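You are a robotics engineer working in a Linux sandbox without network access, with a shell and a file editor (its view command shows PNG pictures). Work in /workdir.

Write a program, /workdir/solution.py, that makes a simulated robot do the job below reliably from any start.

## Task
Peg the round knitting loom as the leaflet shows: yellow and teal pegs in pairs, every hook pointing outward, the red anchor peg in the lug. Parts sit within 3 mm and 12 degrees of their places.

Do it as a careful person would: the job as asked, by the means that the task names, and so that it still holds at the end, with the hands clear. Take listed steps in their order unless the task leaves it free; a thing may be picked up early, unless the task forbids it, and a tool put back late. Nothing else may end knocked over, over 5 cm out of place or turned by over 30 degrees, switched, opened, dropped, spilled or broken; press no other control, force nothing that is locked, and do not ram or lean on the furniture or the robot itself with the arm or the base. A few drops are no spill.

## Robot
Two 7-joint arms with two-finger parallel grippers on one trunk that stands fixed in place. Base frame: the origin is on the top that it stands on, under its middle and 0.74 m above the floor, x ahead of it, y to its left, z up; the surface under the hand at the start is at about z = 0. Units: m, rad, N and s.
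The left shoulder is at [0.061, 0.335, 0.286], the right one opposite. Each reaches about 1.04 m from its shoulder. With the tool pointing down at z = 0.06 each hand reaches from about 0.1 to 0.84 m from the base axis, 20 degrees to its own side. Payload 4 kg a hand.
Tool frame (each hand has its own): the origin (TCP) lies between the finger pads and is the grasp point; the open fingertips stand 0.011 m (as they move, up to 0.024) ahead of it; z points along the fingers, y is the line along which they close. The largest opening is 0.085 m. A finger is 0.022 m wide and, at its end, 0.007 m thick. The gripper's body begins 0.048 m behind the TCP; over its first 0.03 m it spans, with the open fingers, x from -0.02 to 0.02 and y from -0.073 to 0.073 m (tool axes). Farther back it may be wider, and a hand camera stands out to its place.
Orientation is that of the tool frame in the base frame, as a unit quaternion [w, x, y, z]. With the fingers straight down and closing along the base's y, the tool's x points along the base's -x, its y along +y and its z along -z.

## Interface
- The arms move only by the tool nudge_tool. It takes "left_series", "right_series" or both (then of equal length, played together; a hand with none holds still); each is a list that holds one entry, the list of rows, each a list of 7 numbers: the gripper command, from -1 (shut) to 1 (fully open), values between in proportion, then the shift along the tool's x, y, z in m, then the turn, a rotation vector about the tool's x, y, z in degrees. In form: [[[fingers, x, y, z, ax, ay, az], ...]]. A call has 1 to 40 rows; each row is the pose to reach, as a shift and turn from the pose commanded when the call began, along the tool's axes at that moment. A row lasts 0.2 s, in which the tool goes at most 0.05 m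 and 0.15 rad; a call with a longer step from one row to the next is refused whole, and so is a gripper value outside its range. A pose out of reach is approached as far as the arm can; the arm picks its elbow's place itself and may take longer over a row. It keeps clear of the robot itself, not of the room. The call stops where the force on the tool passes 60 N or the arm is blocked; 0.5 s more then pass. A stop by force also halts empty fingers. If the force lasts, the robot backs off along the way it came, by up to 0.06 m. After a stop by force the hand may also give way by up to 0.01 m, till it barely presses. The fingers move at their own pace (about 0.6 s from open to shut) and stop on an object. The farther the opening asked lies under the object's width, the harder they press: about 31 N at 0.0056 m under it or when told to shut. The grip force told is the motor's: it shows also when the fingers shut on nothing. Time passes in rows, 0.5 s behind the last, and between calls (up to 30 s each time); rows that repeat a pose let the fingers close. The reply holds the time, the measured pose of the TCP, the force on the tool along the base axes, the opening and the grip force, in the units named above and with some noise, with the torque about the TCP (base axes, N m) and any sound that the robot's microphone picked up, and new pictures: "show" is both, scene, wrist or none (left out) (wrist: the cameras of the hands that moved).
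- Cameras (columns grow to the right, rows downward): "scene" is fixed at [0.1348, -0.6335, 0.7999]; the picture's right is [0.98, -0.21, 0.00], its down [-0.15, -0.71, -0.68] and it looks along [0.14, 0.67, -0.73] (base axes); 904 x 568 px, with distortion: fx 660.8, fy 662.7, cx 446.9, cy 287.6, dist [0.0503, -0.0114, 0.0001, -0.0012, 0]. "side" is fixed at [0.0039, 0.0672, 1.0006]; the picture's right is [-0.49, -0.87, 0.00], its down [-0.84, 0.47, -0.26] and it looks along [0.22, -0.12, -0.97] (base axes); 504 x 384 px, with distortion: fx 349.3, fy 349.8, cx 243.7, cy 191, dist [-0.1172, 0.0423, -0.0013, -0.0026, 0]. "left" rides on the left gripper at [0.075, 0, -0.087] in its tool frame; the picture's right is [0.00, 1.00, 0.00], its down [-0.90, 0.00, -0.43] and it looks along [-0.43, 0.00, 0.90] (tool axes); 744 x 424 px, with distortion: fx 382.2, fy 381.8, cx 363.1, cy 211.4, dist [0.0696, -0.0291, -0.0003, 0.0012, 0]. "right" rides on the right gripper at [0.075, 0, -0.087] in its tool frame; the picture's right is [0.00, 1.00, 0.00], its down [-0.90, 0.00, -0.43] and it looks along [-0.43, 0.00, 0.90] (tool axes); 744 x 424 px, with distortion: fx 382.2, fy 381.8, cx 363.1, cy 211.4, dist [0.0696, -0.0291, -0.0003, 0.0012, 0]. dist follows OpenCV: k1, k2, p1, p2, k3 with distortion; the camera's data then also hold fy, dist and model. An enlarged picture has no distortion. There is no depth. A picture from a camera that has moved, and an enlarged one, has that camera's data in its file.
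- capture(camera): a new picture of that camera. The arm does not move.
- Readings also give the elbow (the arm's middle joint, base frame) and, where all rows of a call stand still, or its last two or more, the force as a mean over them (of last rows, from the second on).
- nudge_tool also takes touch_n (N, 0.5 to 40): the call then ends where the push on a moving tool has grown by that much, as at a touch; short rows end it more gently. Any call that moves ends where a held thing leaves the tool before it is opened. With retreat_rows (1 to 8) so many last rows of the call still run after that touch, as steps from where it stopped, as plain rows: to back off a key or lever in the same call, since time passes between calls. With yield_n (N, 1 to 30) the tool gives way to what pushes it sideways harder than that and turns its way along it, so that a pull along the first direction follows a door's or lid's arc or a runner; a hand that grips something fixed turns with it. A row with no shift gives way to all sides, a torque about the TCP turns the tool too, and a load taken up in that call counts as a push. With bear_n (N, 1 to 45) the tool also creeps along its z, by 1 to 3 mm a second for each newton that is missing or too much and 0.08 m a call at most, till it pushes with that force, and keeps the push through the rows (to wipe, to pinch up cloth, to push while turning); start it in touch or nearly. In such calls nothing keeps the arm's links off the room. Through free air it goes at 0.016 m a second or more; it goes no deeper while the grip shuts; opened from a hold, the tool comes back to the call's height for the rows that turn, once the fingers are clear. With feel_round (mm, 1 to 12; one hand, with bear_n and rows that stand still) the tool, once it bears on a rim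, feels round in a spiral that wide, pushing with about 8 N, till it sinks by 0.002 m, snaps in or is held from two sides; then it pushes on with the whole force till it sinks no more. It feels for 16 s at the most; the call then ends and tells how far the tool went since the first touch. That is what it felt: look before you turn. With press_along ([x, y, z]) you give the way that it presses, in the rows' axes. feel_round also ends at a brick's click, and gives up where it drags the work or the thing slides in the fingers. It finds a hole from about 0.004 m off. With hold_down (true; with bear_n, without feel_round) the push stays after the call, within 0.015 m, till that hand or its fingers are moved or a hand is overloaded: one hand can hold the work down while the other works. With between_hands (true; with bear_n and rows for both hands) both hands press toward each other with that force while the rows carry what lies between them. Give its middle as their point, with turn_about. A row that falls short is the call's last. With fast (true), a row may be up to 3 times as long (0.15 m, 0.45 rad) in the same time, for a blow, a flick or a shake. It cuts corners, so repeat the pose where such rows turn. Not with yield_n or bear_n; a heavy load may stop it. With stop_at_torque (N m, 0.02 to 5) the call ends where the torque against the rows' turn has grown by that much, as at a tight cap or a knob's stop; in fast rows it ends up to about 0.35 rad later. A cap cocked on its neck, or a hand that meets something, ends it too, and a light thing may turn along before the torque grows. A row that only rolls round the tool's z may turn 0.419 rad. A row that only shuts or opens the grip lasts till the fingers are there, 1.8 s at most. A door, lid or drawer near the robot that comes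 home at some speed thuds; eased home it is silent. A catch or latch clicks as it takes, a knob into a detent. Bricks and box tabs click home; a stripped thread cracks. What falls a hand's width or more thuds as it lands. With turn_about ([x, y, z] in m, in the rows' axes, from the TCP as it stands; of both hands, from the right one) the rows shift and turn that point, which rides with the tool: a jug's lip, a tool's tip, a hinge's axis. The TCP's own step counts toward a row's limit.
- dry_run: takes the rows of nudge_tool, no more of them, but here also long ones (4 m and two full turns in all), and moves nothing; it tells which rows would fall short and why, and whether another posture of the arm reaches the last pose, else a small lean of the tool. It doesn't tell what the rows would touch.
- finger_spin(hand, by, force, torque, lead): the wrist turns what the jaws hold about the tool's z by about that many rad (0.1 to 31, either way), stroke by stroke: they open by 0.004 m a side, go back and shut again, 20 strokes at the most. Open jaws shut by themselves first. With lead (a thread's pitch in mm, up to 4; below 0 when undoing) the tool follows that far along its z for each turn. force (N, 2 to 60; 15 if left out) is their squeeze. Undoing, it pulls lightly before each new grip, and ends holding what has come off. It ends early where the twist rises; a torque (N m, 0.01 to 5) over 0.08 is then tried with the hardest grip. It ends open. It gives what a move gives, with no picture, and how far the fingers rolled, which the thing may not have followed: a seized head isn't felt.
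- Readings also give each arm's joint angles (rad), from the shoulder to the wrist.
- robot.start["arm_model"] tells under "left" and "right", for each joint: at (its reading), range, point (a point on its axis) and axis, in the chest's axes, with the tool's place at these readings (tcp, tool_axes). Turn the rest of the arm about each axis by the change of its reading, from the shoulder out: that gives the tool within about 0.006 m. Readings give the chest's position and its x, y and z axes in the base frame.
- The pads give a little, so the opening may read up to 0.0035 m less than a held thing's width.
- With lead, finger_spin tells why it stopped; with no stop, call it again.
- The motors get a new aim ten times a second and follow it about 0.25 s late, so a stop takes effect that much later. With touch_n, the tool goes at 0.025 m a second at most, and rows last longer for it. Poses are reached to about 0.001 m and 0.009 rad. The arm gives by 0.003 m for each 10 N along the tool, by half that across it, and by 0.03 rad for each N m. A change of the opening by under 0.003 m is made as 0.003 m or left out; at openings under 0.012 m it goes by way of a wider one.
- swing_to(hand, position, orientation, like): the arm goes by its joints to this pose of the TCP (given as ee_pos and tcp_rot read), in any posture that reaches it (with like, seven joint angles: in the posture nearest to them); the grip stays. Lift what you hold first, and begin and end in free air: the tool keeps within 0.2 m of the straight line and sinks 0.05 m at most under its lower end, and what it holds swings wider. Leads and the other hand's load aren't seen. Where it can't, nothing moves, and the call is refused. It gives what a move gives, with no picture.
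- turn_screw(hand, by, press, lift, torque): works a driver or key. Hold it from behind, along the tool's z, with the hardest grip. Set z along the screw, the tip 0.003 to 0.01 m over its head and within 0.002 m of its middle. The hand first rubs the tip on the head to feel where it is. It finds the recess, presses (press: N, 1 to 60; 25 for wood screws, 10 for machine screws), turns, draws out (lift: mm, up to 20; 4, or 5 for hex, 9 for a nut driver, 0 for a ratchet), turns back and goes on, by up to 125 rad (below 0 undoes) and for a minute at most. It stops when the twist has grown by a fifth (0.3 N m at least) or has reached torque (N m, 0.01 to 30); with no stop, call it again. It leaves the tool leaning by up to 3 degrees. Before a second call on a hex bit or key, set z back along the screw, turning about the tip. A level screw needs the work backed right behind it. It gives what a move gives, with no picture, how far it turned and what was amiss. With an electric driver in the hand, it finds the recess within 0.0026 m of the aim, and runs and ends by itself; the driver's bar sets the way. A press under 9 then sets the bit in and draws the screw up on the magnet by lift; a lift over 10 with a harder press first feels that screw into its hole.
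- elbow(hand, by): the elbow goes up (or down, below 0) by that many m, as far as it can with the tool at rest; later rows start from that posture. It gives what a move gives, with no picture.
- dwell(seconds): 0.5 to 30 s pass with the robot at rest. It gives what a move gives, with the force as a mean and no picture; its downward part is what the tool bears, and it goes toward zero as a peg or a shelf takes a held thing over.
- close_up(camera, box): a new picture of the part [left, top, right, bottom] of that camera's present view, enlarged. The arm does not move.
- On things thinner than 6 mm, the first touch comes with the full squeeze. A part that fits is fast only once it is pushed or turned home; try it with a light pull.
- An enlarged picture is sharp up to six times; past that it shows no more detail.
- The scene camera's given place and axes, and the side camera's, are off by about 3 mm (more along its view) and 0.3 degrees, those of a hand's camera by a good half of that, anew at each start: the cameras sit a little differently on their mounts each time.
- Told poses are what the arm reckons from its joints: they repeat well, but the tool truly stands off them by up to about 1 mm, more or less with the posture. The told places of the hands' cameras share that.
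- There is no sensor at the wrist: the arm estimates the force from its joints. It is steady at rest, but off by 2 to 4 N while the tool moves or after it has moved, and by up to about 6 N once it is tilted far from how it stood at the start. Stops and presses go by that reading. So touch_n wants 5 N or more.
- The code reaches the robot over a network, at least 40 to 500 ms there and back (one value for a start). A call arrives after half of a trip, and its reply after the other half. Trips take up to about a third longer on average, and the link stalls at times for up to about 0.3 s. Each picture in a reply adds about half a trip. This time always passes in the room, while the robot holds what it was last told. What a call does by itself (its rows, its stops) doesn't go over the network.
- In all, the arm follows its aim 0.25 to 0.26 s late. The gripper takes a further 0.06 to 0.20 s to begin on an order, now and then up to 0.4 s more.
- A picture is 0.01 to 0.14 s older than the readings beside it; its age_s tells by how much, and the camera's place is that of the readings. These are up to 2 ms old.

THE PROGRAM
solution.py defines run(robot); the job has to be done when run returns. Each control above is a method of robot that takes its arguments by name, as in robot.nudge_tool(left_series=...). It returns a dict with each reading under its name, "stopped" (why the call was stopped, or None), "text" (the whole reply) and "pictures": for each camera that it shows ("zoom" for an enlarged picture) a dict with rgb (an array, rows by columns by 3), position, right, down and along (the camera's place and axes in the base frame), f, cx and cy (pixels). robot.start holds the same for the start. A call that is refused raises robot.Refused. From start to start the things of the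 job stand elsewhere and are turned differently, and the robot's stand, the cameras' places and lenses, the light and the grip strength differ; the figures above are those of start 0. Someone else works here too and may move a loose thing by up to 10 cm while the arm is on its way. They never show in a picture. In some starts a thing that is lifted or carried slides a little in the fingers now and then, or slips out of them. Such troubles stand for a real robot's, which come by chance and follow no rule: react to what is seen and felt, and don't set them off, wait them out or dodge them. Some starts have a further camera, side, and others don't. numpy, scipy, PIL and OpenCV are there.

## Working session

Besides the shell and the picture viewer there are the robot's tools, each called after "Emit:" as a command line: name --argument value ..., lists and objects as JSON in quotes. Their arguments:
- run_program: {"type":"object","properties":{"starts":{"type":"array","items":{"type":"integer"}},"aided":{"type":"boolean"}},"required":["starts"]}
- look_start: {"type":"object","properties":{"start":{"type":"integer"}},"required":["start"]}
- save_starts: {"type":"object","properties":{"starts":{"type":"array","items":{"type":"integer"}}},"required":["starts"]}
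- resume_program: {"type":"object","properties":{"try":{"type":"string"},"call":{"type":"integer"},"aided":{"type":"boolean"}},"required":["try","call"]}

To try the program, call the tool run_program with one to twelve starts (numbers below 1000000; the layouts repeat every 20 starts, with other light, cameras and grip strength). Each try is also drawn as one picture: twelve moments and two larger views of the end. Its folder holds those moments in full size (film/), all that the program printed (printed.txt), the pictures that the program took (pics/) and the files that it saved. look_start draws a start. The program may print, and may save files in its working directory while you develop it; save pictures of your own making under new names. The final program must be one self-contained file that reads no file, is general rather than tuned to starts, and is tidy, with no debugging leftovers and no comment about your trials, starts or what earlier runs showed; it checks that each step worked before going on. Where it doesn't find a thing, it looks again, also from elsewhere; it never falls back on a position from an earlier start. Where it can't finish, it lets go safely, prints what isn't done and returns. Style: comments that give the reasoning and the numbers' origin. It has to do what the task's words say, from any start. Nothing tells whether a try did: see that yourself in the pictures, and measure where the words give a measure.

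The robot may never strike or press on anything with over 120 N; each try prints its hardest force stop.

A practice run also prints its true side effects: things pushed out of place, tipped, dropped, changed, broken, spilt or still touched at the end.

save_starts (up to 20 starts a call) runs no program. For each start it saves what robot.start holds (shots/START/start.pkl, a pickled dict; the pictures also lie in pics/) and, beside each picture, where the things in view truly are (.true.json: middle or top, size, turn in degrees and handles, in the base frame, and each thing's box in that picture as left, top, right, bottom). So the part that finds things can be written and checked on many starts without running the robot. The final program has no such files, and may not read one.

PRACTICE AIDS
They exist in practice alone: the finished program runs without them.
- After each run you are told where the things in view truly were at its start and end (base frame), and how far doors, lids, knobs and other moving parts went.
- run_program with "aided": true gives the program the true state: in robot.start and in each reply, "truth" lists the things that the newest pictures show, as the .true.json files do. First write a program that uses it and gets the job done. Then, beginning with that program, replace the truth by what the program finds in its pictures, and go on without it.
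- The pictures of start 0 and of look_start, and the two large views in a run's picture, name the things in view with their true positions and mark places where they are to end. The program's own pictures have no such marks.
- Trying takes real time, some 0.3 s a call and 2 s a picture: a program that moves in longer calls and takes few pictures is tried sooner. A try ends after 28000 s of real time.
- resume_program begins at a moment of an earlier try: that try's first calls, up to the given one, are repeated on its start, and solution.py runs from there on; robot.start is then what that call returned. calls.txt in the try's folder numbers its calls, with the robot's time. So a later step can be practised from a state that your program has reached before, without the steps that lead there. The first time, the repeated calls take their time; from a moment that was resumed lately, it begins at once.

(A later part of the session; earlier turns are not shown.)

```bash
cd /workdir && cat src/d_job.py | sed -n 341,670p
```

```text
                    for seat in self.seats(self.empty(held.colour)))
                options += [(cost + strain + taker.strain(tool @ taking)
                             + taker.strain(tool @ backed_off(taking, 0.1)), (tool, grip))
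                            for strain, tool in shown if cost + strain < np.inf]
        return cheapest(options)

    # ------------------------------------------------------------------------------------- acting

    def take(self, hand, peg, grip):
        """From the stand-off, go in and shut the fingers on a peg."""
        goal, opening = peg.pose @ grip, hand.opening
        hand.feel(backed_off(goal, STAND_OFF - 5 * MM), goal)
        reached = hand.pose
        # Fingertips that meet the mat beside a lying peg are as deep as they need be.
        if norm(reached[:3, 3] - goal[:3, 3]) > 2.5 * MM:
            raise Setback(f"the fingers met something on their way to a {peg.colour} peg")
        hand.set_fingers(SHUT)
        if not hand.grips:
            hand.set_fingers(opening)
            raise Setback(f"the fingers shut on no {peg.colour} peg")
        hand.held = Peg(peg.colour, inv(reached) @ peg.pose)

    def pick(self, hand, peg, grip):
        """Look at a peg once more from close by, since it may have been moved, and lift it."""
        expected = peg.pose
        hand.open_aloft(span(peg.shape, grip) + SLACK)
        self.go(hand, backed_off(expected @ grip))
        if remeasure([hand.look(peg.middle, 2.2)], peg) < 0.55:
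            self.forget(peg)
            # A peg can't leave a socket by a nudge, so then the whole board may have been moved.
            self.survey_due = peg.sunk
            raise Setback(f"a {peg.colour} peg is not where it was seen")
        if norm(turn_of(inv(expected) @ peg.pose)) > 20:
            raise Setback(f"a {peg.colour} peg is turned otherwise than it seemed")
        self.forget(peg)
        if peg.sunk and not self.in_ring(peg.pose):
            self.vacated.append(peg.pose)
        if not peg.sunk:
            # A loose peg's roll about its axis is the least sure, and the grip need not follow it.
            grip = turn(Z * turn_of(inv(peg.pose) @ expected)[2]) @ grip
        self.take(hand, peg, grip)
        way = peg.pose[:3, 2] if peg.sunk else -hand.aim[:3, 2]
        hand.move(shift(way * 20 * MM) @ hand.aim, step=0.007)

    def drag(self, peg):
        """Draw a fallen peg to more room with the shut fingertips. Returns False if they can't."""
        plan = self.plan_drag(peg)
        if plan is None:
            return False
        hand, first, way, on_top = plan
        self.forget(peg)
        hand.open_aloft(SHUT)
        self.go(hand, backed_off(first))
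        hand.feel(first)
        if on_top:
            hand.wipe(way)
        else:
            hand.feel(shift(way) @ first)
        hand.move(backed_off(hand.aim), step=0.012, give=15 * MM)
        # Free again, the tool stands at its commanded pose, which a wipe has moved.
        hand.aim = hand.pose
        return True

    def see_held(self, hand, looker=None, sunk=False):
        """Measure the peg in a hand, by default with that hand's own camera. Returns the view."""
        # The head is the nearer end and fills more of the picture, so the middle lies toward it.
        middle = apply(hand.pose @ hand.held.pose, Z * (hand.held.shape.length - 30 * MM))
        view = (looker or hand).look(middle, 1.8)
        T, support = measure_held(view, hand, sunk)
        if support < 0.55 or not hand.grips:
            raise Setback(f"the {hand.held.colour} peg can't be made out in the fingers")
        hand.held.pose = T
        return view

    def see_ring(self, views, pegs):
        """The ring's pose as these views have it. It has 2 mm of play between its posts."""
        ring, support = fit(views, RING, self.ring, [1.5, 1.5, 0.7, 0.05, 0.05, 0.5],
                            masks=[view.without(pegs) for view in views])
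        self.survey_due = support < 0.55
        if self.survey_due:
            raise Setback("the ring is not where it was seen")
        return ring

    def see_seat(self, view, seat, peg):
        """A seat as a view of the peg has it, so that the two share the arm's small errors."""
        if not self.in_ring(seat):
            return seat
        return self.see_ring([view], self.pegs + [peg]) @ inv(self.ring) @ seat

    def insert(self, hand, seats):
        """Set a peg that is held by its head in one of these seats. False if none suits the grip."""
        held = hand.held

        def check_room():
            """The peg may have turned in the fingers, and the hand has to turn as much."""
            if self.crowding(seat @ inv(held.pose), held.shape.width) == np.inf:
                raise Setback(f"the {held.colour} peg has shifted too far in the fingers")

        seat = cheapest((self.seat_cost(hand, seat, inv(held.pose), held.shape.width + SLACK / 2),
                         seat) for seat in seats)
        if seat is None:
            return False
        self.go(hand, raised(seat @ inv(held.pose)))
        self.see_held(hand)
        # One view tells least how far off the tip is along its line of sight, so further tries
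        # go a little nearer and farther. The chamfers take in about 2 mm.
        for nudge in (0, 0, 1.5, -1.5):
            check_room()
            hand.move(shift(Z * HOVER) @ seat @ inv(held.pose))
            view = self.see_held(hand)
            check_room()
            seen = self.see_seat(view, seat, Peg(held.colour, view.tool @ held.pose))
            if self.push_home(hand, shift(view.tool[:3, 0] * [1, 1, 0] * nudge * MM) @ seen):
                self.let_go(hand, seat)
                return True
            hand.move(shift(Z * HOVER) @ hand.pose, step=0.008)
        raise Setback(f"the {held.colour} peg does not go into its socket")

    def push_home(self, hand, seat):
        """Lower the tenon into its socket, and tell whether it went in.

        The arm gives 3 mm for each 10 N, so a block shows as a lag behind the pose asked.
        """
        goal = seat @ inv(hand.held.pose)
        lag = hand.aim[:3, 3] - hand.pose[:3, 3]

        def lowered(height, step):
            hand.move(shift(Z * height + lag) @ goal, step=step, give=15 * MM)
            return hand.pose[2, 3] - goal[2, 3]

        lowered(PegShape.TENON + 4 * MM, 0.01)
        # Asked 6 mm into the socket, a tip that stands on the rim bears some 20 N and no more.
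        # Asked 3 mm past its seat, a peg is pushed home with 10 N.
        if lowered(8 * MM, 0.002) > 11.5 * MM or lowered(-3 * MM, 0.003) > 3 * MM:
            return False
        hand.move(shift(Z * 2.5 * MM) @ hand.aim, give=15 * MM)
        # A peg that slid up in the fingers would feel the same, so it has to be seen down there.
        self.see_held(hand, sunk=True)
        return (inv(seat) @ hand.pose @ hand.held.pose)[2, 3] < 5 * MM

    def let_go(self, hand, seat):
        """Open, rise, and see how the peg sits."""
        peg = Peg(hand.held.colour, seat, sunk=True)
        self.release(hand, Z)
        view = hand.look(peg.middle, 2)
        seen = self.see_seat(view, seat, peg)
        T, support = fit([view], peg.shape, seen, [0.5, 0.5, 3, 1.5, 1.5, 4], peg.colour, sunk=True)
        if support < 0.55:
            raise Setback(f"the {peg.colour} peg does not stand in its socket")
        peg.pose = seat @ inv(seen) @ T
        self.pegs.append(peg)
        self.tried = []

    def release(self, hand, way):
        hand.held, self.last_seen = None, hand.pose[:3, 3]
        hand.set_fingers(hand.width + SLACK)
        hand.move(shift(way * STAND_OFF) @ hand.aim, step=0.012)

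    def hand_over(self, giver):
        """Pass a peg on to the other hand, which takes its head. False if there is no way to."""
        taker, held = self.other(giver), giver.held
        plan = self.plan_hand_over(giver, held)
        if plan is None:
            return False
        tool, grip = plan
        planned = tool @ held.pose @ grip
        self.go(giver, tool)
        taker.open_aloft(held.shape.width + SLACK)
        taker.travel(backed_off(planned, 0.1))
        try:
            # The giver's own camera sees little of a peg across its pads, so the taker measures.
            taker.move(backed_off(planned, STAND_OFF + 10 * MM))
            self.see_held(giver, taker)
            peg = Peg(held.colour, giver.pose @ held.pose)
            change = inv(planned) @ peg.pose @ grip
            if norm(change[:3, 3]) > 6 * MM or norm(turn_of(change)) > 15:
                raise Setback(f"the {held.colour} peg has shifted in the fingers")
            self.take(taker, peg, grip)
            self.release(giver, -giver.aim[:3, 2])
        finally:
            taker.move(backed_off(taker.aim, 0.05), backed_off(planned, 0.1))
        giver.park()
        self.see_held(taker)
        return True

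    def lay_down(self, hand):
        """Put a held peg down on free mat, standing or lying as it is held, for a fresh start."""
        held = hand.held
        axis = held.pose[:3, 2]
        level = inv(frame(axis, X)) if held.hangs else frame(X, -Z) @ inv(frame(axis, Z))
        opening, points = hand.width + SLACK, self.obstacles(above=MAT + MM)
        underside = np.vstack([held.surface, *corners(hand_boxes(hand.width))])
        options = []
        # The mat is free along a strip between the ring and the leaflet.
        for y, yaw in itertools.product(np.arange(-0.3, 0.31, 0.05), (0, 90, 180, 270)):
            spot = apply(self.ring, np.array([0.135, y, MAT - RING_TOP]))
            tool = turn(Z * yaw) @ level
            base = np.r_[apply(tool, held.middle)[:2], apply(tool, underside)[:, 2].min()]
            tool = shift(spot - base) @ tool
            room = norm(points[:, :2] - spot[:2], axis=1).min()
            cost = hand.strain(tool) + hand.strain(raised(tool)) + hand.crossing(tool)
            cost += self.crowding(shift(Z * 3 * MM) @ tool, opening) + 10 * np.exp(-room / 0.02)
            options.append((cost + norm(spot - hand.aim[:3, 3]), tool))
        tool = cheapest(options)
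        if tool is None:
            raise Setback(f"there is no room to put the {held.colour} peg down")
        self.go(hand, shift(Z * STAND_OFF) @ tool)
        # The last millimetre past the mat makes sure that the peg rests on it before it is let go.
        hand.feel(shift(-Z * MM) @ tool)
        self.release(hand, Z)

    def deliver(self, hand, seats):
        """Bring a held peg on its way. One that keeps failing is put away, to be taken afresh."""
        held = hand.held
        held.tries += 1
        if held.hangs:
            done = (held.tries <= 3 and self.insert(hand, seats)
                    or held.tries <= 5 and self.insert(hand, self.rack_seats()))
        else:
            done = held.tries <= 3 and self.hand_over(hand)
        if not done:
            self.lay_down(hand)

    # ------------------------------------------------------------------------------- the whole job

    def fetch(self, plan):
        """Carry out a plan for taking a peg up. Returns False if there is no plan."""
        if plan is None:
            return False
        hand, peg, grip, seats = plan
        self.pick(hand, peg, grip)
        self.deliver(hand, seats)
        return True

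    def retrieve(self, peg):
        """Go for a peg that is in no socket. Returns False if nothing can be done about it."""
        tries = sum(norm(peg.middle - place) < 10 * MM for place in self.tried)
        if tries >= 6:
            return False
        self.tried.append(peg.middle)
        # The same grip would keep failing in the same way, so every third try shifts the peg.
        return (tries % 3 == 2 and self.drag(peg)
                or self.fetch(self.plan_standing([peg]) or self.plan_lifting(peg))
                or self.drag(peg))

    def advance(self, colour):
        """Bring one more peg of this colour on its way. Returns False if none can be moved."""
        racked = [peg for peg in self.loose(colour) if peg.sunk]
        # A fallen peg comes first, as it may lie in the way of the others.
        return (any(self.retrieve(peg) for peg in self.loose(colour) if not peg.sunk)
                or racked and self.fetch(self.plan_standing(racked))
                or any(self.fetch(self.plan_lifting(peg)) for peg in racked))

    def step(self):
        """Do the next thing that is to be done. Returns False if there is none."""
        if self.survey_due:
            self.survey()
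        for hand in self.hands:
            if hand.held:
                self.deliver(hand, self.seats(self.empty(hand.held.colour)))
                return True
        # Every peg is found before another is moved, so that the hands keep clear of all of them.
        for colour in SHAPES:
            if self.missing(colour) > self.lost[colour]:
                if not self.search(colour, self.look_round()):
                    self.lost[colour] = self.missing(colour)
                return True
        return any(self.advance(colour) for colour in SHAPES if self.empty(colour))

    def regroup(self):
        """After a setback, get the hands straight up out of the things, and note what they hold."""
        for hand in self.hands:
            where = hand.pose[:3, 3]
            if hand.held and not hand.grips:
                hand.held, self.last_seen = None, where
            try:
                if where[2] < TRAVEL_HEIGHT - 5 * MM:
                    hand.move(raised(hand.aim), step=0.02)
            except Setback as setback:
                print("While lifting the hand:", setback)

    def inspect(self):
        """Measure the ring's pegs from three sides, and forget any that isn't seen in its place."""
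        hand = min(self.hands, key=lambda hand: hand.parked)
        views = self.close_views(hand, self.ring[:3, 3] + Z * 0.02, (70, 0, -70), 20)
        self.follow(self.see_ring(views, self.pegs))
        for peg in list(filter(self.seated, self.pegs)):
            others = [other for other in self.pegs if other is not peg]
            if remeasure(views, peg, [view.without(others) for view in views]) < 0.45:
                self.forget(peg)

    def work(self):
        """Do the leaflet's steps. After a setback the work goes on from what is then seen."""
        inspected = False
        # Thirteen pegs take thirteen steps, and each one that falls takes three to ten more.
        for _ in range(80):
            try:
                if self.step():
                    inspected = False
                elif inspected:
                    return
                else:
                    self.inspect()
                    inspected = True
            except Setback as setback:
                print("Setback:", setback)
                self.regroup()

    def finish(self):
        """Put down whatever is still held, take the hands away, and tell what isn't done."""
        for hand in self.hands:
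            try:
                if hand.held:
                    self.lay_down(hand)
                hand.park()
            except Setback as setback:
                print("While clearing the hands:", setback)
        undone = [f"{len(self.empty(colour))} {colour}" for colour in SHAPES if self.empty(colour)]
        print(f"Not done: {', '.join(undone)} not set." if undone
              else "Done: all 13 pegs are seen in their sockets.")


def run(robot):
    job = Job(robot)
    try:
        job.work()
    finally:
        job.finish()
```

```bash
cd /workdir && cat src/c_hand.py; grep -n "survey\|^plan\|##" runs/024_start22/notes.txt | cut -c1-420
```

```text
# ---------------------------------------------------------------------------------------- the arms

# With the TCP this high, a carried peg's tip clears the tops of the seated pegs by 25 mm.
TRAVEL_HEIGHT = 0.16


def raised(T, height=TRAVEL_HEIGHT):
    return shift(Z * max(height - T[2, 3], 0)) @ T


class Hand:
    """One arm with its gripper and its camera. `held` is a Peg whose pose is in the tool frame."""

    def __init__(self, robot, name):
        self.robot, self.name, self.side = robot, name, {"left": 1, "right": -1}[name]
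        self.reply = start = robot.start
        self.aim, self.opening, self.held = self.pose, OPEN, None
        self.mount, self.lens = MOUNT, start["pictures"][name]
        self.barred = []        # joint angles of poses that the arm failed to get to

        model = start["arm_model"][name]
        chest = pose(np.array(start["chest axes"]).T, start["chest position"])
        self.zero, self.limits = np.array(model["at"]), np.array(model["range"])
        self.pivots = apply(chest, np.array(model["point"]))
        self.axes = np.array(model["axis"]) @ chest[:3, :3].T
        self.axes /= norm(self.axes, axis=1)[:, None]
        tool = chest @ pose(np.array(model["tool_axes"]).T, model["tcp"])
        self.tool = shift(tool[:3, 3]) @ turn(turn_of(tool))
        # Until the board is found, the one place known to be free is straight ahead of the shoulder.
        self.rest_y = self.pivots[0, 1]

    @property
    def pose(self):
        rotation = Rotation.from_quat(np.roll(self.reply[self.name + "_tcp_rot"], -1))
        return pose(rotation.as_matrix(), self.reply[self.name + "_ee_pos"])

    @property
    def width(self):
        return self.reply[self.name + "_grip_width"]

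    @property
    def grips(self):
        """Whether the shut fingers have something between them; a tenon reads over 4 mm."""
        return self.opening == SHUT and self.width > 4 * MM

    @property
    def rest(self):
        """Out to the side and high up: clear of the other hand and of all that stands there."""
        return shift([0.36, self.rest_y, 0.28]) @ pointing_down(0, 0)

    @property
    def parked(self):
        return np.allclose(self.aim, self.rest)

    def forward(self, joints):
        """The tool's pose at these joint angles, and the joints' pivots and axes."""
        T, pivots, axes = np.eye(4), [], []
        turns = Rotation.from_rotvec(self.axes * (joints - self.zero)[:, None]).as_matrix()
        for rotation, pivot, axis in zip(turns, self.pivots, self.axes):
            pivots.append(apply(T, pivot))
            axes.append(T[:3, :3] @ axis)
            T = T @ pose(rotation, pivot - rotation @ pivot)
        return T @ self.tool, np.array(pivots), np.array(axes)

    def joints(self, goal):
        """The joint angles for a tool pose with the elbow straight up, or None.

        Joint 3 stays at zero for that, which keeps the elbow off the trunk and the other arm.
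        """
        wrist = goal[:3, 3] - 0.31 * goal[:3, 2] - self.pivots[0]
        joints = np.array([np.radians(heading(wrist)) * self.axes[0, 2], 0.4, 0, 1.9, 0, 0.85, 0])
        T, _, axes = self.forward(joints)
        joints[6] = np.radians(heading((inv(T) @ goal)[:, 0])) * (axes[6] @ T[:3, 2])
        for _ in range(25):
            T, pivots, axes = self.forward(joints)
            error = np.r_[goal[:3, 3] - T[:3, 3], 0.3 * np.radians(turn_of(goal @ inv(T)))]
            if norm(error) < 2 * MM:
                return (joints + np.pi) % (2 * np.pi) - np.pi
            rate = np.vstack([np.cross(axes, T[:3, 3] - pivots).T, 0.3 * axes.T]) * [1, 1, 0, 1, 1, 1, 1]
            step = rate.T @ np.linalg.solve(rate @ rate.T + 1e-4 * np.eye(6), error)
            joints += step * min(1, 0.5 / np.abs(step).max())
        return None

    def strain(self, goal):
        """A cost that grows as a pose brings a joint near its limit, and is infinite out of reach."""
        joints = self.joints(goal)
        if joints is None or any(np.abs(joints - barred).max() < 0.15 for barred in self.barred):
            return np.inf
        margin = np.minimum(joints - self.limits[:, 0], self.limits[:, 1] - joints).min()
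        return np.exp(-margin / 0.08) if margin > 0.03 else np.inf

    def crossing(self, goal):
        """A cost for reaching across in front of the other arm, which is allowed but not liked."""
        return ramp(-self.side * goal[1, 3], 0.05, 0.25)

    def call(self, control, goal, give, **arguments):
        """Send a move. It has failed if it was stopped, or ended more than `give` off its goal."""
        try:
            self.reply = control(**arguments)
        except self.robot.Refused as refusal:
            raise Refusal(f"the {self.name} arm refused a move: {refusal}")
        miss = inv(goal) @ self.pose
        if self.reply["stopped"] or norm(miss[:3, 3]) > give or norm(turn_of(miss)) > 4:
            # The robot's next rows then count from where the tool is, not from the goal.
            self.aim = self.pose
            raise Setback(self.reply["stopped"] or f"the {self.name} arm fell short of a pose")
        self.aim = goal

    def move(self, *goals, opening=None, step=0.03, give=4 * MM, **options):
        """Go straight from goal to goal, by at most `step` and 8 degrees a row, and settle."""
        self.opening = self.opening if opening is None else opening
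        rows, here = [], self.aim
        for goal in goals:
            way, spin = goal[:3, 3] - here[:3, 3], turn_of(inv(here) @ goal)
            count = int(max(norm(way) / step, norm(spin) / 8)) + 1
            rows += [shift(way * k / count) @ here @ turn(spin * k / count) for k in range(1, count + 1)]
            here = goal
        rows.append(here)
        # Twenty rows turn less than half a circle, so their rotation vectors don't wrap round.
        for first in range(0, len(rows), 20):
            part = rows[first:first + 20]
            series = [[2 * self.opening / OPEN - 1, *T[:3, 3].tolist(), *turn_of(T).tolist()]
                      for T in inv(self.aim) @ part]
            self.call(self.robot.nudge_tool, part[-1], give, **{self.name + "_series": [series]}, **options)

    def feel(self, *goals):
        """Go slowly, and end at a touch: 12 N, well over the force reading's error of 6 N."""
        with contextlib.suppress(Setback):
            self.move(*goals, step=0.01, give=15 * MM, touch_n=12)

    def wipe(self, way):
        """Go a way at 15 mm a second while bearing down with 10 N, which follows a peg's slope."""
        with contextlib.suppress(Setback):
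            # The tool ends as deep as the push took it, so the move counts as off its goal.
            self.move(self.aim, self.aim, self.aim, shift(way) @ self.aim, step=0.003, give=0, bear_n=10)

    def set_fingers(self, opening):
        self.move(self.aim, opening=opening, give=15 * MM)

    def open_aloft(self, opening):
        """Set the fingers' opening, but only once they are up and clear of the pegs."""
        if self.opening != opening:
            if self.aim[2, 3] < TRAVEL_HEIGHT:
                self.move(raised(self.aim))
            self.set_fingers(opening)

    def travel(self, goal):
        """Rise, cross over everything, and come down to the goal."""
        start, over = raised(self.aim), raised(goal)
        first, last = self.joints(start), self.joints(over)
        if last is None:
            raise Setback(f"the {self.name} arm can't reach a pose")
        if self.held and self.held.hangs and first is not None:
            # Rows keep a peg plumb on its way. Those that the joints would take stay in reach.
            between = [raised(self.forward(joints)[0], min(start[2, 3], over[2, 3]))
                       for joints in np.linspace(first, last, 6)[1:-1]]
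            self.move(start, *(between if np.abs(first - last).max() > 0.3 else []), over, goal)
            return
        if start[2, 3] > self.aim[2, 3] + 5 * MM:
            self.move(start)
        try:
            self.swing(over, last)
        except Refusal:
            # The robot finds no way for some long swings, but does for each half of them.
            halfway = (self.reply[self.name + "_joint angles"] + last) / 2
            self.barred.append(last)
            self.swing(raised(self.forward(halfway)[0]), halfway)
            self.swing(over, last)
            self.barred.pop()
        if over[2, 3] > goal[2, 3]:
            self.move(goal)

    def swing(self, goal, joints):
        """Go to a pose by the joints. Unlike rows, this sets the elbow, so it stays off the room."""
        turned = np.roll(Rotation.from_matrix(goal[:3, :3]).as_quat(), 1)
        self.call(self.robot.swing_to, goal, 4 * MM, hand=self.name, like=joints.tolist(),
                  position=goal[:3, 3].tolist(), orientation=turned.tolist())

    def park(self):
        if not self.parked:
            self.travel(self.rest)

    def look(self, point, zoom):
        """A picture centred on a point, as far as the camera's field allows."""
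        local = apply(inv(self.pose @ self.mount), point)
        middle = [self.lens["cx"], self.lens["cy"]] + self.lens["f"] * local[:2] / local[2]
        size = np.array(self.lens["rgb"].shape[1::-1])
        half = size / zoom / 2
        middle = np.clip(middle, half, size - half)
        reply = self.robot.close_up(camera=self.name, box=np.r_[middle - half, middle + half].tolist())
        self.reply = {**self.reply, **reply}
        return View(self, reply["pictures"]["zoom"])


5:survey [('y', 0, 265, 180), ('y', -70, 265, 179), ('y', 0, -265, 180), ('y', 0, -220, -179), ('y', -71, 175, -180), ('y', -70, -220, 179), ('t', 0, 220, 180), ('t', 0, 175, 180), ('t', 0, -175, -180), ('t', -70, 220, -179), ('t', -70, -265, 178), ('t', -70, -175, 180), ('r', 128, 27, -96)]
6:plan 0.2s ('right', 'yellow', array([ 312.1, -295.1,   41.7]), 'grip', array([ 0.,  0., 58.]), 25, 180, 'seat', [-135]) t=101
15:plan 0.1s ('right', 'yellow', array([ 311.5, -250. ,   41.6]), 'grip', array([ 0.,  0., 58.]), 25, 180, 'seat', [-45]) t=133
24:plan 0.1s ('right', 'yellow', array([ 241.7, -250.2,   41.7]), 'grip', array([ 0.,  0., 58.]), 25, 180, 'seat', [-165]) t=163
25:## injected shift
27:## Setback: a yellow peg is not where it was seen
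32:survey [('y', -45, -45, -135), ('y', 45, -45, -45), ('y', -1, 265, 179), ('y', -71, 265, 180), ('y', -71, 175, -180), ('y', -70, -220, -180), ('t', -1, 220, 179), ('t', -70, -265, -180), ('t', -71, 220, -179), ('t', -1, 175, -179), ('t', 1, -175, -180), ('t', -69, -175, -180), ('r', 129, 27, -96)]
33:plan 0.1s ('right', 'yellow', array([ 242.1, -249.6,   41.5]), 'grip', array([ 0.,  0., 58.]), 25, 180, 'seat', [-165]) t=264
42:plan 0.1s ('left', 'yellow', array([311.1, 234.8,  41.9]), 'grip', array([ 0.,  0., 58.]), 25, 180, 'seat', [75]) t=297
51:plan 0.1s ('left', 'yellow', array([241.1, 235.1,  42.1]), 'grip', array([ 0.,  0., 58.]), 25, 180, 'seat', [105]) t=328
60:plan 0.0s ('left', 'yellow', array([240.9, 144.9,  42.1]), 'grip', array([ 0.,  0., 58.]), 25, 180, 'seat', [-15]) t=355
69:plan 0.2s ('left', 'teal', array([311.1, 189.8,  41.8]), 'grip', array([ 0.,  0., 58.]), 25, 180, 'seat', [45]) t=387
78:plan 0.2s ('left', 'teal', array([241., 190.,  42.]), 'grip', array([ 0.,  0., 58.]), 25, 180, 'seat', [15]) t=420
82:## Setback: injected ring loss
87:survey [('y', -45, -45, -135), ('y', 45, -45, -45), ('y', -62, -16, -164), ('y', 16, 62, 77), ('y', -16, 62, 106), ('y', 62, -17, -16), ('t', 46, 46, 46), ('t', 47, 24, -180), ('t', 45, 41, 180), ('t', 0, 175, 180), ('t', -70, -265, 180), ('r', 129, 27, 85)]
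95:plan 0.1s ('left', 'teal', array([311.5, 145. ,  41.4]), 'grip', array([ 0.,  0., 58.]), 25, 180, 'seat', [165]) t=563
104:plan 0.1s ('right', 'teal', array([ 241.8, -295.2,   41.8]), 'grip', array([ 0.,  0., 58.]), 25, 180, 'seat', [-75]) t=591
113:plan 0.2s None t=623
114:plan 0.0s None t=623
115:plan 0.0s None t=623
116:plan 0.1s ('left', 'red', array([440.1,  -3.2,  29.7]), 'grip', array([ 0.,  0., 42.]), 0, 180, 'seat', [180, 180]) t=623
125:plan 0.2s None t=657
126:plan 0.0s None t=657
127:plan 0.0s None t=657
139:plan 0.2s None t=675
140:plan 0.0s None t=675
141:plan 0.0s None t=675
142:## Not done: 2 teal not set.
```

```bash
cd /workdir && cat src/b_vision.py
```

```text
# ---------------------------------------------------------------------------------------- pictures

# Pictures are flattened onto a map of the table: cells of 2 mm, rows along y, columns along x.
CELL, MAP_CORNER, MAP_SIZE = 2 * MM, np.array([0.0, -0.7]), (350, 700)


class View:
    """An enlarged picture from a hand's camera; such pictures have no distortion."""

    def __init__(self, hand, picture):
        self.hand, self.tool = hand, hand.pose
        self.f, self.centre = picture["f"], np.array([picture["cx"], picture["cy"]])
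        self.rgb = picture["rgb"].astype(np.float32) / 255
        self.colours = colour_maps(self.rgb)
        self.open = self.past(self.tool, finger_boxes(hand.width))

    @property
    def camera(self):
        return self.tool @ self.hand.mount

    def project(self, points):
        local = apply(inv(self.camera), points)
        return self.centre + self.f * local[..., :2] / np.maximum(local[..., 2:], 0.01)

    def scale(self, T):
        """Pixels per m at the pose T."""
        return self.f / max((inv(self.camera) @ T)[2, 3], 0.05)

    def blank(self, mask, points):
        hull = cv2.convexHull(np.round(self.project(points)).astype(np.int32))
        cv2.fillConvexPoly(mask, hull, 0)

    def past(self, tool, boxes):
        """The part of the picture that these boxes of a hand at this pose leave open."""
        mask = np.ones(self.rgb.shape[:2], np.uint8)
        for box in corners(boxes):
            self.blank(mask, apply(tool, box))
        return mask

    def without(self, pegs):
        """The part of the picture that neither the fingers nor these pegs cover."""
        mask = self.open.copy()
        for peg in pegs:
            for piece in peg.shape.pieces[peg.sunk:]:
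                # Widened by 2 mm, for the error of a pose that was measured from elsewhere.
                self.blank(mask, np.vstack([apply(peg.pose, piece) + step * 2 * MM
                                            for step in (X, -X, Y, -Y, Z)]))
        return mask

    def flatten(self, image, height):
        """The image as it falls on the map, for things at that height."""
        lens = np.array([[self.f, 0, self.centre[0]], [0, self.f, self.centre[1]], [0, 0, 1]])
        cells = np.array([[CELL, 0, MAP_CORNER[0]], [0, CELL, MAP_CORNER[1]],
                          [0, 0, height], [0, 0, 1]])
        return cv2.warpPerspective(image.astype(np.float32), lens @ inv(self.camera)[:3] @ cells,
                                   MAP_SIZE, flags=cv2.INTER_LINEAR | cv2.WARP_INVERSE_MAP)

    def edges(self, uv, normals, reach, colour, least):
        """The edges within `reach` pixels along each normal: their offsets and strengths (0 to 1).

        With a colour, an edge counts as far as that colour lies inside it and not outside, but
        by `least` in any case.
        """
        offsets = np.arange(-reach - 4, reach + 4.01, 0.5)
        line = uv[:, None] + offsets[:, None] * normals[:, None]
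        across = (normals[:, ::-1] * [1, -1])[:, None]

        def profile(image):
            return np.mean([cv2.remap(image, (line + k * across).astype(np.float32), None,
                                      cv2.INTER_LINEAR, borderMode=cv2.BORDER_REPLICATE)
                            for k in (-1, 0, 1)], axis=0)

        rgb = profile(self.rgb)
        slope = norm(ndimage.gaussian_filter1d(rgb, 1.8, axis=1, order=1), axis=2)
        before, after = np.roll(slope, 1, 1), np.roll(slope, -1, 1)
        peak = (slope > before) & (slope >= after) & (np.abs(offsets) <= reach)
        # Contrast is taken relative to the brightness, so that shade and sun count alike.
        strength = peak * ramp(slope / (rgb.max(2) + 0.15), 0.006, 0.04)
        if colour:
            share = profile(self.colours[colour])
            fall = np.roll(share, 6, 1) - np.roll(share, -6, 1)
            strength *= np.maximum(ramp(fall, -0.02, 0.5), least)
        # A parabola through the three samples round a peak places it between them.
        return offsets + (before - after) / np.minimum(before - 2 * slope + after, -1e-9) / 4, strength


def colour_maps(rgb):
    """How surely (0 to 1) each pixel shows a peg of each colour, or the blue mat.

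    Measured hues: red -5 to 8, ring 14 to 29, racks and table from 27, yellow 36 to 50, teal 150
    to 185 (down to 90 where it mirrors wood) and mat 200 to 218. Yellow differs from wood in
    (G - B) / R: 0.5 against 0.3 at most.
    """
    smooth = cv2.GaussianBlur(rgb, (0, 0), 0.8)
    hue, saturation, value = cv2.split(cv2.cvtColor(smooth, cv2.COLOR_RGB2HSV))
    lit = ramp(value, 0.05, 0.12)

    def near(middle, full, none):
        return lit * ramp(np.abs((hue - middle + 180) % 360 - 180), none, full)

    yellowness = (smooth[..., 1] - smooth[..., 2]) / (value + 0.01)
    return {"yellow": near(50, 18, 24) * ramp(yellowness, 0.27, 0.42),
            "teal": near(138, 50, 60) * ramp(saturation, 0.12, 0.3),
            "red": near(-10, 18, 24) * ramp(saturation, 0.2, 0.4),
            "mat": near(215, 20, 30) * ramp(saturation, 0.04, 0.12)}


def fit(views, shape, start, spread, colour=None, sunk=False, pivot=0.0, masks=None):
    """Move a shape from the pose `start` until its outline lies on the edges in the views.

    `spread` tells how far off the start may be: mm along and degrees about the shape's own axes,
    at the point `pivot` up its z. Every outline point is drawn to the edges near it, and "near"
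    shrinks step by step to a quarter of a millimetre, which sheds the false ones. Returns the
    pose, and the share of the outline that found an edge.
    """
    def posed(state):
        step = state * spread
        return start @ shift(step[:3] * MM + Z * pivot) @ turn(step[3:]) @ shift(-Z * pivot)

    masks = masks or [view.open for view in views]
    state, support = np.zeros(6), 0.0
    widest = max(1.5, *spread[:3], 0.5 * max(spread[3:5]), 0.15 * spread[5])
    for near in np.r_[np.geomspace(widest, 0.25, 7), 0.25]:
        T, nudged = posed(state), [posed(state + 0.01 * unit) for unit in np.eye(6)]
        rates, pulls, weights = [], [], []
        for view, mask in zip(views, masks):
            points, normals = shape.outline(view, T, sunk)
            uv = view.project(apply(T, points))
            seen = ndimage.map_coordinates(mask, uv.T[::-1], order=0) > 0
            if not seen.any():
                continue
            points, normals, uv = points[seen], normals[seen], uv[seen]
            per_mm = view.scale(T) * MM
            width = max(near * per_mm, 0.6)
            # A peg's flat top is glossy, and may show the grey of the hand instead of its colour.
            least = 0.6 * (points[:, 2:] > shape.length - 2 * MM) if colour else 0
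            offsets, strength = view.edges(uv, normals, int(3 * width) + 1, colour, least)
            strength = strength * np.exp(-0.5 * (offsets / width) ** 2)
            total = strength.sum(1)
            pulls.append((strength * offsets).sum(1) / (total + 1e-6) / width)
            weights.append(total / (total + 0.2))
            rates.append(np.c_[tuple(((view.project(apply(N, points)) - uv) * normals).sum(1)
                                     for N in nudged)] / 0.01 / width)
        if sum(map(len, weights)) < 30:
            return start, 0.0
        rate, pull, weight = map(np.concatenate, (rates, pulls, weights))
        support = ramp(weight, 0, 0.6).mean()
        state += np.linalg.solve(rate.T * weight @ rate + np.eye(6), rate.T * weight @ pull - state)
    return posed(state), support


def colour_on_map(views, masks, colour, heights):
    """For each cell of the map, the mean of a colour over these heights and how often it was seen."""
    total, seen = 0, 0
    for view, mask in zip(views, masks):
        for height in heights:
            total = total + view.flatten(view.colours[colour] * mask, height)
            seen = seen + view.flatten(mask, height)
    return total / np.maximum(seen, 0.5 * len(heights)), seen / len(heights)


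def peaks(score, least, apart):
    """The places (x, y) of the map's highest scores, best first."""
    score, found = score.copy(), []
    while score.max() > least:
        cell = cv2.minMaxLoc(score)[3]
        found.append(MAP_CORNER + CELL * np.array(cell))
        cv2.circle(score, cell, round(apart / CELL), 0, -1)
    return found


def band_mean(image, inner, outer):
    """The mean of the map over a ring of these radii (mm) round each cell."""
    cells = np.arange(-50, 51) * CELL / MM
    radius = np.hypot(*np.meshgrid(cells, cells))
    kernel = ((radius >= inner) & (radius <= outer)).astype(np.float32)
    return cv2.filter2D(image, -1, kernel / kernel.sum())


def best(fits):
    return max(fits, key=lambda result: result[1])


def spot_ring(views):
    """Where the mat shows a ring-shaped gap: mat in the middle and all round, none between."""
    mat, seen = colour_on_map(views, [view.open for view in views], "mat", [RING_TOP])
    other = np.minimum(seen, 1) * (1 - mat)
    score = band_mean(mat, 0, 45) * band_mean(other, 53, 76) * band_mean(mat, 83, 95)
    return [np.r_[xy, RING_TOP] for xy in peaks(score, 0.3, 0.1)]


def measure_ring(views, middle, pegs):
    """The ring's pose as each of the close views has it, or None if they don't show it."""
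    rings = []
    for view in views:
        # The twelve sockets give the yaw but for a multiple of 30 degrees.
        masks = [view.without(pegs)]
        ring, _ = best(fit([view], RING, upright(middle, yaw), [4, 4, 2, 0.05, 0.05, 4], masks=masks)
                       for yaw in range(-15, 15, 5))
        ring, support = fit([view], RING, ring, [2, 2, 2, 0.05, 0.05, 1], masks=masks)
        if support < 0.55:
            return None
        yaw = heading((inv(rings[0]) @ ring)[:, 0]) if rings else 0
        rings.append(ring @ turn(Z * -30 * round(yaw / 30)))

    def lug_score(yaw):
        """The lug settles the rest: no mat just inside its border, and a dark hole in its middle."""
        score = 0
        for view, ring in zip(views, rings):
            def mean(image, radius):
                uv = view.project(apply(ring @ turn(Z * yaw) @ SOCKETS[-1][1], layers((circle(radius), 14))))
                return ndimage.map_coordinates(image.astype(np.float32), uv.T[::-1], order=0).mean()
            grey = view.rgb.max(2)
            score += (mean(view.open, 10) * (1 - mean(view.colours["mat"], 10))
                      * (1 - mean(grey, 1.5) / (mean(grey, 10) + 0.01)))
        return score

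    yaw = max(range(0, 360, 30), key=lug_score)
    return [ring @ turn(Z * yaw) for ring in rings] if lug_score(yaw) > 0.15 else None


def within_kit(ring, xy):
    """Whether a place is on or beside the board, and short of the leaflet with its coloured drawings."""
    x, y, _ = apply(inv(ring), np.r_[xy, 0])
    return -0.25 < x < 0.21 and abs(y) < 0.52


def spot_racked(views, colour, ring):
    """The loom pegs of this colour that stand in the racks, the surest first."""
    heights = RACK_TOP + np.arange(4, 45, 5) * MM
    score = band_mean(colour_on_map(views, [view.open for view in views], colour, heights)[0], 0, 5)
    found = []
    for xy in peaks(score, 0.4, 0.025):
        if within_kit(ring, xy) and ground(ring, xy) > MAT + MM:
            # The racks' sockets take a tenon two ways only: along the ring's x or against it.
            starts = [upright(np.r_[xy, RACK_TOP - PegShape.TENON], heading(sense * ring[:, 0]))
                      for sense in (1, -1)]
            T, support = best(fit(views, LOOM_PEG, start, [2, 2, 0.1, 0.1, 0.1, 1], colour, sunk=True)
                              for start in starts)
            if support > 0.45:
                found.append(Peg(colour, T, sunk=True))
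    return found


def ground(ring, xy):
    """The height of what stands still at a place."""
    points = apply(ring, FURNITURE)
    return points[norm(points[:, :2] - xy, axis=1) < 3 * MM, 2].max(initial=0)


def spot_strays(view, colour, ring, known):
    """Rough places of patches of this colour that no known peg explains."""
    height = MAT + 12 * MM
    patch = view.flatten(view.colours[colour] * view.without(known), height)
    # A peg fills a disc of 5 mm radius, but never most of one of 30 mm, as a cloth would.
    score = band_mean(patch, 0, 5) * (band_mean(patch, 0, 30) < 0.55)
    places = []
    for xy in peaks(score * (0.5 + band_mean(patch, 0, 20)), 0.3, 0.06):
        if within_kit(ring, xy):
            places.append(np.r_[xy, height])
    return places


def likely_axes(views, masks, colour, guess):
    """(middle, axis) that suit a peg's colour best: if it stands, if it leans and if it lies."""
    length, scales = SHAPES[colour].length, [view.scale(shift(guess)) for view in views]
    # Above zero in the colour, below zero outside it, and zero where a picture can't tell.
    images = [cv2.GaussianBlur((view.colours[colour] - 0.5) * mask, (0, 0), 3 * MM * scale)
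              for view, mask, scale in zip(views, masks, scales)]

    def at(image, uv):
        return ndimage.map_coordinates(image, np.moveaxis(uv, -1, 0)[::-1], order=0)

    middles = np.mgrid[-50:51:2.5, -50:51:2.5, 4:60:2.5].reshape(3, -1).T * MM + guess * [1, 1, 0]
    depth = sum(at(image, view.project(middles)) for view, image in zip(views, images))
    middles = middles[np.argsort(-depth)[:800]]
    for slopes in ((10, 20, 30), (40, 50, 60), (70, 80, 90)):
        axes = np.array([(turn(Z * azimuth) @ turn(Y * slope))[:3, 2]
                         for slope in slopes for azimuth in range(0, 360, 10)])
        score = 0
        for view, image, scale in zip(views, images, scales):
            # The colour has to lie along the axis, and neither 12 mm beside it nor past its ends.
            low, high = (view.project(middles[:, None] + end * length * axes) for end in (-0.45, 0.45))
            line = np.linspace(low, high, 5)
            on = (high - low) / (norm(high - low, axis=2, keepdims=True) + 1e-6) * 12 * MM * scale
            aside = on[..., ::-1] * [1, -1]
            around = np.concatenate([line + aside, line - aside, [low - on, high + on] * 3])
            score = score + at(image, line).mean(0) - at(image, around).mean(0)
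        # No part of the peg is under the table.
        score[middles[:, None, 2] < 0.5 * length * axes[:, 2]] = -np.inf
        which, way = np.unravel_index(score.argmax(), score.shape)
        yield middles[which], axes[way]


def measure_stray(views, colour, guess, ring, known):
    """A peg that may stand, lean or lie, from close views all round, and the fit's support."""
    shape, found = SHAPES[colour], []
    masks, half = [view.without(known) for view in views], shape.length / 2
    standing, *others = likely_axes(views, masks, colour, guess)
    for (middle, axis), sense, roll in itertools.product([standing, *others], (1, -1), range(0, 360, 60)):
        start = shift(middle) @ frame(sense * axis, Z) @ turn(Z * roll) @ shift(-Z * half)
        T, support = fit(views, shape, start, [3, 3, 5, 8, 8, 25], colour, False, half, masks)
        found.append((Peg(colour, T), support))
    # A peg that stands is known to be plumb and on the ground or in a socket, which is surer.
    xy = standing[0][:2]
    top = ground(ring, xy)
    sunk = bool(top > MAT + MM)
    for yaw in range(0, 360, 30):
        start = upright(np.r_[xy, top - sunk * shape.TENON], yaw)
        T, support = fit(views, shape, start, [3, 3, 0.5, 0.2, 0.2, 15], colour, sunk, masks=masks)
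        found.append((Peg(colour, T, sunk), support + 0.08))
    peg = best(found)[0]
    return peg, remeasure(views, peg, masks)


def remeasure(views, peg, masks=None):
    """Bring a peg's pose up to date from views of where it should be. Returns the fit's support."""
    spread = [2, 2, 0.3, 0.5, 0.5, 5] if tilt(peg.pose) < 3 else [0.6, 0.6, 0.6, 0.4, 0.4, 4]
    # A tenon goes into a socket either way round, so the hook is checked too.
    same, turned = (fit(views, peg.shape, peg.pose @ turn(Z * yaw), spread, peg.colour, peg.sunk,
                        peg.shape.length / 2, masks) for yaw in (0, 180))
    peg.pose, support = turned if turned[1] > same[1] + 0.05 and peg.shape is LOOM_PEG else same
    return support


def measure_held(view, hand, sunk=False):
    """The pose, in its tool frame, of the peg that a hand holds, and the fit's support.

    The peg can slide and turn between the pads, so the fit also starts from where that may have
    brought it.
    """
    held, tool = hand.held, hand.pose
    if view.hand is hand:
        # The pads take on the peg's colour and would widen it, so edges within 1 mm are left out.
        pads = np.array(np.split(finger_boxes(hand.width - 2 * MM), 2))[:, 0]
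        masks = [view.past(tool, pads)]
    else:
        nearer = int(apply(inv(tool), view.camera[:3, 3])[1] < 0)
        masks = [view.open & view.past(tool, np.split(finger_boxes(hand.width), 2)[nearer][:2])]
    pivot = np.clip(-held.pose[:3, 3] @ held.pose[:3, 2], 0, held.shape.length)

    def attempt(x, z, pitch, roll):
        start = tool @ shift([x * MM, 0, z * MM]) @ turn(Y * pitch) @ held.pose @ turn(Z * roll)
        return fit([view], held.shape, start, [2, 2, 2, 3, 3, 8], held.colour, sunk, pivot, masks)

    slides = list(itertools.product((-5, 0, 5), (-5, 0, 5, 10), (-12, 0, 12), [0]))
    slides += [(0, 0, 0, roll) for roll in (-60, -30, 30, 60, 90, 180)]
    far = list(itertools.product((-10, 0, 10), (-5, 5, 15), (-40, -25, 25, 40), [0]))
    T, support = attempt(0, 0, 0, 0)
    for starts, enough in ((slides, 0.93), (far, 0.75)):
        if support < enough:
            slid = best(attempt(*start) for start in starts)
            if slid[1] > support + 0.04:
                T, support = slid
    return inv(tool) @ T, support
```

```bash
cd /workdir && grep -n "survey\|^plan\|##" runs/024_start23/notes.txt | cut -c1-420; cat dev/hook_shift.py; cat dev/shim.py | head -150; ls dev
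```

```text
5:survey [('y', 0, 265, 180), ('y', 0, -265, -179), ('y', -70, 266, 180), ('y', 0, -220, -179), ('y', -70, 176, -179), ('y', -70, -220, -179), ('t', 0, 220, 180), ('t', -70, -266, -179), ('t', -70, 221, -178), ('t', 0, -175, -180), ('t', 0, 175, -179), ('t', -70, -175, -180), ('r', 114, -17, 138)]
6:plan 0.2s ('right', 'yellow', array([ 312.2, -295. ,   41.6]), 'grip', array([ 0.,  0., 58.]), 25, 180, 'seat', [-135]) t=95
15:plan 0.1s ('right', 'yellow', array([ 311.9, -249.9,   41.5]), 'grip', array([ 0.,  0., 58.]), 25, 180, 'seat', [-45]) t=125
24:plan 0.1s ('right', 'yellow', array([ 241.8, -250.3,   41.7]), 'grip', array([ 0.,  0., 58.]), 25, 180, 'seat', [-165]) t=152
25:## injected shift
27:## Setback: a yellow peg is not where it was seen
32:survey [('y', -45, -45, -134), ('y', 46, -45, -45), ('y', 0, 265, 180), ('y', -70, 266, -180), ('y', -70, 176, -180), ('y', -70, -220, -179), ('t', 0, 220, 179), ('t', -70, -265, -180), ('t', -70, 221, -179), ('t', 0, -175, 180), ('t', 0, 175, -180), ('t', -70, -175, -180), ('r', 114, -17, -42)]
33:plan 0.1s ('right', 'yellow', array([ 241.8, -250.2,   41.7]), 'grip', array([ 0.,  0., 58.]), 25, 180, 'seat', [-165]) t=247
42:plan 0.1s ('left', 'yellow', array([312.2, 235.3,  41.8]), 'grip', array([ 0.,  0., 58.]), 25, 180, 'seat', [75]) t=277
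51:plan 0.1s ('left', 'yellow', array([242. , 235.7,  41.6]), 'grip', array([ 0.,  0., 58.]), 25, 180, 'seat', [-15]) t=306
60:plan 0.0s ('left', 'yellow', array([241.6, 145.5,  41.4]), 'grip', array([ 0.,  0., 58.]), 25, 180, 'seat', [105]) t=334
69:plan 0.2s ('left', 'teal', array([311.9, 190.3,  41.4]), 'grip', array([ 0.,  0., 58.]), 25, 180, 'seat', [45]) t=363
78:plan 0.1s ('left', 'teal', array([241.9, 190.7,  41.5]), 'grip', array([ 0.,  0., 58.]), 25, 180, 'seat', [135]) t=390
82:## Setback: injected ring loss
87:survey [('y', -45, -45, -134), ('y', 46, -45, -45), ('y', -62, -17, -164), ('y', 16, 62, 75), ('y', 62, -16, -16), ('y', -17, 62, 105), ('t', 46, 46, 46), ('t', 45, 42, -180), ('t', 0, 175, -179), ('t', -70, -266, 180), ('t', 0, -175, -180), ('r', 114, -17, 138)]
95:plan 0.1s ('left', 'teal', array([311.8, 145.2,  41.4]), 'grip', array([ 0.,  0., 58.]), 25, 180, 'seat', [15]) t=520
104:plan 0.1s ('right', 'teal', array([ 242.3, -295.6,   41.9]), 'grip', array([ 0.,  0., 58.]), 25, 180, 'seat', [165]) t=551
113:plan 0.0s ('right', 'teal', array([ 311.5, -205.2,   41.9]), 'grip', array([ 0.,  0., 58.]), 25, 180, 'seat', [135]) t=580
122:plan 0.1s None t=604
123:plan 0.0s None t=604
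124:plan 0.1s ('left', 'red', array([426.2, -47.3,  30.2]), 'grip', array([ 0.,  0., 42.]), 0, 180, 'seat', [180, 180]) t=604
133:plan 0.1s None t=636
134:plan 0.0s None t=636
147:plan 0.1s None t=653
148:plan 0.0s None t=653
149:## Not done: 1 teal not set.
def hook(job,robot):
    """pretend that the board was moved: shift what the job believes"""
    n=[0]; f=job.fetch; see=job.see_ring; m=[0]
    def move(D):
        job.ring=D@job.ring
        for p in job.pegs: p.pose=D@p.pose
    def fetch(plan):
        n[0]+=1
        if n[0]==3 and plan: move(shift([.02,.022,0])); note('## injected shift')
        if n[0]==14 and plan: plan[1].pose=shift([.03,.05,0])@plan[1].pose; note('## injected peg shift')
        return f(plan)
    def see_ring(views,pegs):
        m[0]+=1
        if m[0]==15: job.survey_due=True; raise Setback('injected ring loss')
        return see(views,pegs)
    job.fetch=fetch; job.see_ring=see_ring

# ======================= development shim (not part of the final program) =======================
import pickle, time, traceback, sys
LOG=[]; TRUTH=[]; _print=print; CFG={}
np.set_printoptions(precision=1,suppress=True,linewidth=200)
def note(*a):
    with open('notes.txt','a') as f: f.write(' '.join(map(str,a))+'\n')
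NP=[0]
def print(*a):
    note('##',*a); NP[0]+=1
    if (NP[0]<9 and 'inject' not in str(a)) or 'one:' in str(a): _print(*[str(x)[:70] for x in a])
def _who():
    f=sys._getframe(2); n=[]
    while f and len(n)<3:
        if not f.f_code.co_name.startswith(('<','_','look_from','wide_views')): n.append(f.f_code.co_name)
        f=f.f_back
    return '/'.join(n[:2])
_look=Hand.look
def _look2(self,point,zoom):
    v=_look(self,point,zoom); p=self.reply['pictures']['zoom']; t=self.reply.get('truth')
    if t: TRUTH[:]=t
    v.index=len(LOG)
    LOG.append(dict(tag=_who(),hand=self.name,pic=dict(p,rgb=cv2.imencode('.png',p['rgb'])[1]),pose=self.pose,truth=t,width=self.width,mount=self.mount,point=point,
        other=(lambda o:(o.pose,o.width,o.held and (o.held.colour,o.held.pose.copy())))(JOB[0].other(self)),held=self.held and (self.held.colour,self.held.pose.copy()),ring=JOB[0].ring,pegs=[(q.colour,q.pose.copy(),q.sunk) for q in JOB[0].pegs],clock=self.reply['clock']))
    return v
Hand.look=_look2
def _d(A,B): D=inv(A)@B; return np.r_[D[:3,3]*1e3,turn_of(D)]
def _truth(peg):
    c=apply(peg.pose,np.array([2.05*MM*(peg.shape is LOOM_PEG),0,peg.shape.length/2])); T=[t for t in TRUTH if 'peg' in t['name']]
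    if not T: return ''
    t=min(T,key=lambda t:norm(t['centre']-c)); return 'truth-est %s tilt %d/%d yaw %d'%((t['centre']-c)*1e3,t['tilt'],tilt(peg.pose),(t['yaw']-heading(peg.pose[:,0]))%180-90)
def _wrap(name,after,owner=None):
    f=getattr(owner,name) if owner else globals()[name]
    def _w(*a,**k):
        t=time.process_time(); pre=[x.pose.copy() if isinstance(x,Peg) else None for x in a]; r=f(*a,**k); after(r,a,pre,time.process_time()-t); return r
    setattr(owner,name,_w) if owner else globals().__setitem__(name,_w)
_wrap('remeasure',lambda r,a,p,t: note('  #%d remeasure'%a[0][0].index,a[1].colour,'%.2f'%r,_d(p[1],a[1].pose),_truth(a[1])))
_mh=measure_held
def measure_held(v,h,sunk=False):
    r=_mh(v,h,sunk); note('  #%d held %.2f'%(v.index,r[1]),_d(h.held.pose,r[0]),'w %.1f'%(h.width*1e3),_truth(Peg(h.held.colour,h.pose@r[0]))); return r
_wrap('measure_stray',lambda r,a,p,t: note('  stray',a[2]*1e3,(r[0].middle*1e3,round(tilt(r[0].pose)),r[0].sunk,round(r[1],2)),'%.1fs'%t))
_wrap('see_seat',lambda r,a,p,t: note('  ring',_d(a[2],r)),Job)
_wrap('calibrate',lambda r,a,p,t: note('calib',a[1].name,r is not None and np.r_[r[:3,3]*1e3,heading(r[:,0])],_d(MOUNT,a[1].mount)[:3]),Job)
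_wrap('survey',lambda r,a,p,t: note('survey',[(q.colour[0],*np.round((q.pose-a[0].ring)[:2,3]*1e3).astype(int).tolist(),round(heading(q.pose[:,0]))) for q in a[0].pegs]),Job)
def _plan(r,a,p,t): note('plan %.1fs'%t,r and (r[0].name,r[1].colour,r[1].middle*1e3,'grip',r[2][:3,3]*1e3,round(180-tilt(r[2])),round(heading(r[2][:,0])),'seat',[round(heading((inv(a[0].ring)@s)[:,3])) for s in r[3]]),'t=%d'%max(h.reply['clock'] for h in a[0].hands))
_wrap('plan_standing',_plan,Job); _wrap('plan_lifting',_plan,Job); _wrap('plan_drag',lambda r,a,p,t: print('drag %.1fs'%t,str(r and (r[0].name,np.round(r[1][:3,3]*1e3+r[1][:3,2]*24-a[1].middle*1e3),np.round(r[2]*1e3),r[3],round(heading(r[1][:,0])),round(180-tilt(r[1])))).replace('array',''),a[1].middle*1e3),Job)
_wrap('plan_hand_over',lambda r,a,p,t: note('  handover plan %.1fs'%t,r and (r[0][:3,2],r[1][:3,3]*1e3,round(180-tilt(r[1])),round(heading(r[1][:,0])))),Job)
_wrap('push_home',lambda r,a,p,t: note('  push',r,'lag',(a[1].pose-a[1].aim)[:3,3]*1e3) or (r or _print('blocked')),Job)
_wrap('let_go',lambda r,a,p,t: note('  seated',_d(a[2],a[0].pegs[-1].pose),_truth(a[0].pegs[-1])),Job)
_wrap('lay_down',lambda r,a,p,t: print('laid down'),Job)
_wrap('rack_seats',lambda r,a,p,t: print('to rack'),Job)
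JOB=[]
_sw=Hand.swing
def _sw2(self,g,j):
    try: _sw(self,g,j)
    except Setback as e: note('## no swing',self.name,g[:3,3]*1e3,g[:3,2],self.pose[:3,3]*1e3,_who(),str(e)[:60]); raise
Hand.swing=_sw2
_call=Hand.call; ELB=[0,0]
def _call2(self,control,goal,give,**k):
    try: return _call(self,control,goal,give,**k)
    finally:
        e=self.reply[self.name+'_elbow']; j=self.reply[self.name+'_joint angles']
        ELB[0]=max(ELB[0],abs(e[1])); ELB[1]=max(ELB[1],abs(j[2]))
        if abs(e[1])>0.45 or abs(j[2])>0.7: note('  elbow',self.name,np.array(e)*1e3,np.array(j),_who())
        if 'leant' in self.reply['text']: print('LEANT',self.name)
        if 'touch_n' in k and CFG.get('force'): note('  feel',self.pose[:3,3]*1e3,goal[:3,3]*1e3,self.reply[self.name+'_contact_force'],self.reply['stopped'])
Hand.call=_call2
def run(robot):
    job=Job(robot); JOB[:]=[job]; t=time.process_time()
    NP[0]=0
    if 'hook' in globals(): hook(job,robot)
    try:
        try: job.work()
        finally: job.finish()
    except Exception: note(traceback.format_exc()); _print(traceback.format_exc()[-600:])
    finally: pickle.dump(LOG,open('log.pkl','wb')); note('cpu %.0f'%(time.process_time()-t),'elbow y %.3f joint3 %.2f'%tuple(ELB))
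aided1.py
base.py
build.sh
chk.py
col.py
core.py
d_job_020.py
fit.py
fitpeg.py
fitring.py
hook_drop.py
hook_inside.py
hook_late.py
hook_resume.py
hook_shift.py
last_hook_solution.py
motion.py
off.py
sheet.py
shim.py
show.py
sil.py
state.py
sub.py
t1.py
t10.py
t11.py
t12.py
t13.py
t14.py
t15.py
t16.py
t2.py
t3.py
t4.py
t5.py
t6.py
t7.py
t8.py
t9.py
tr.sh
```

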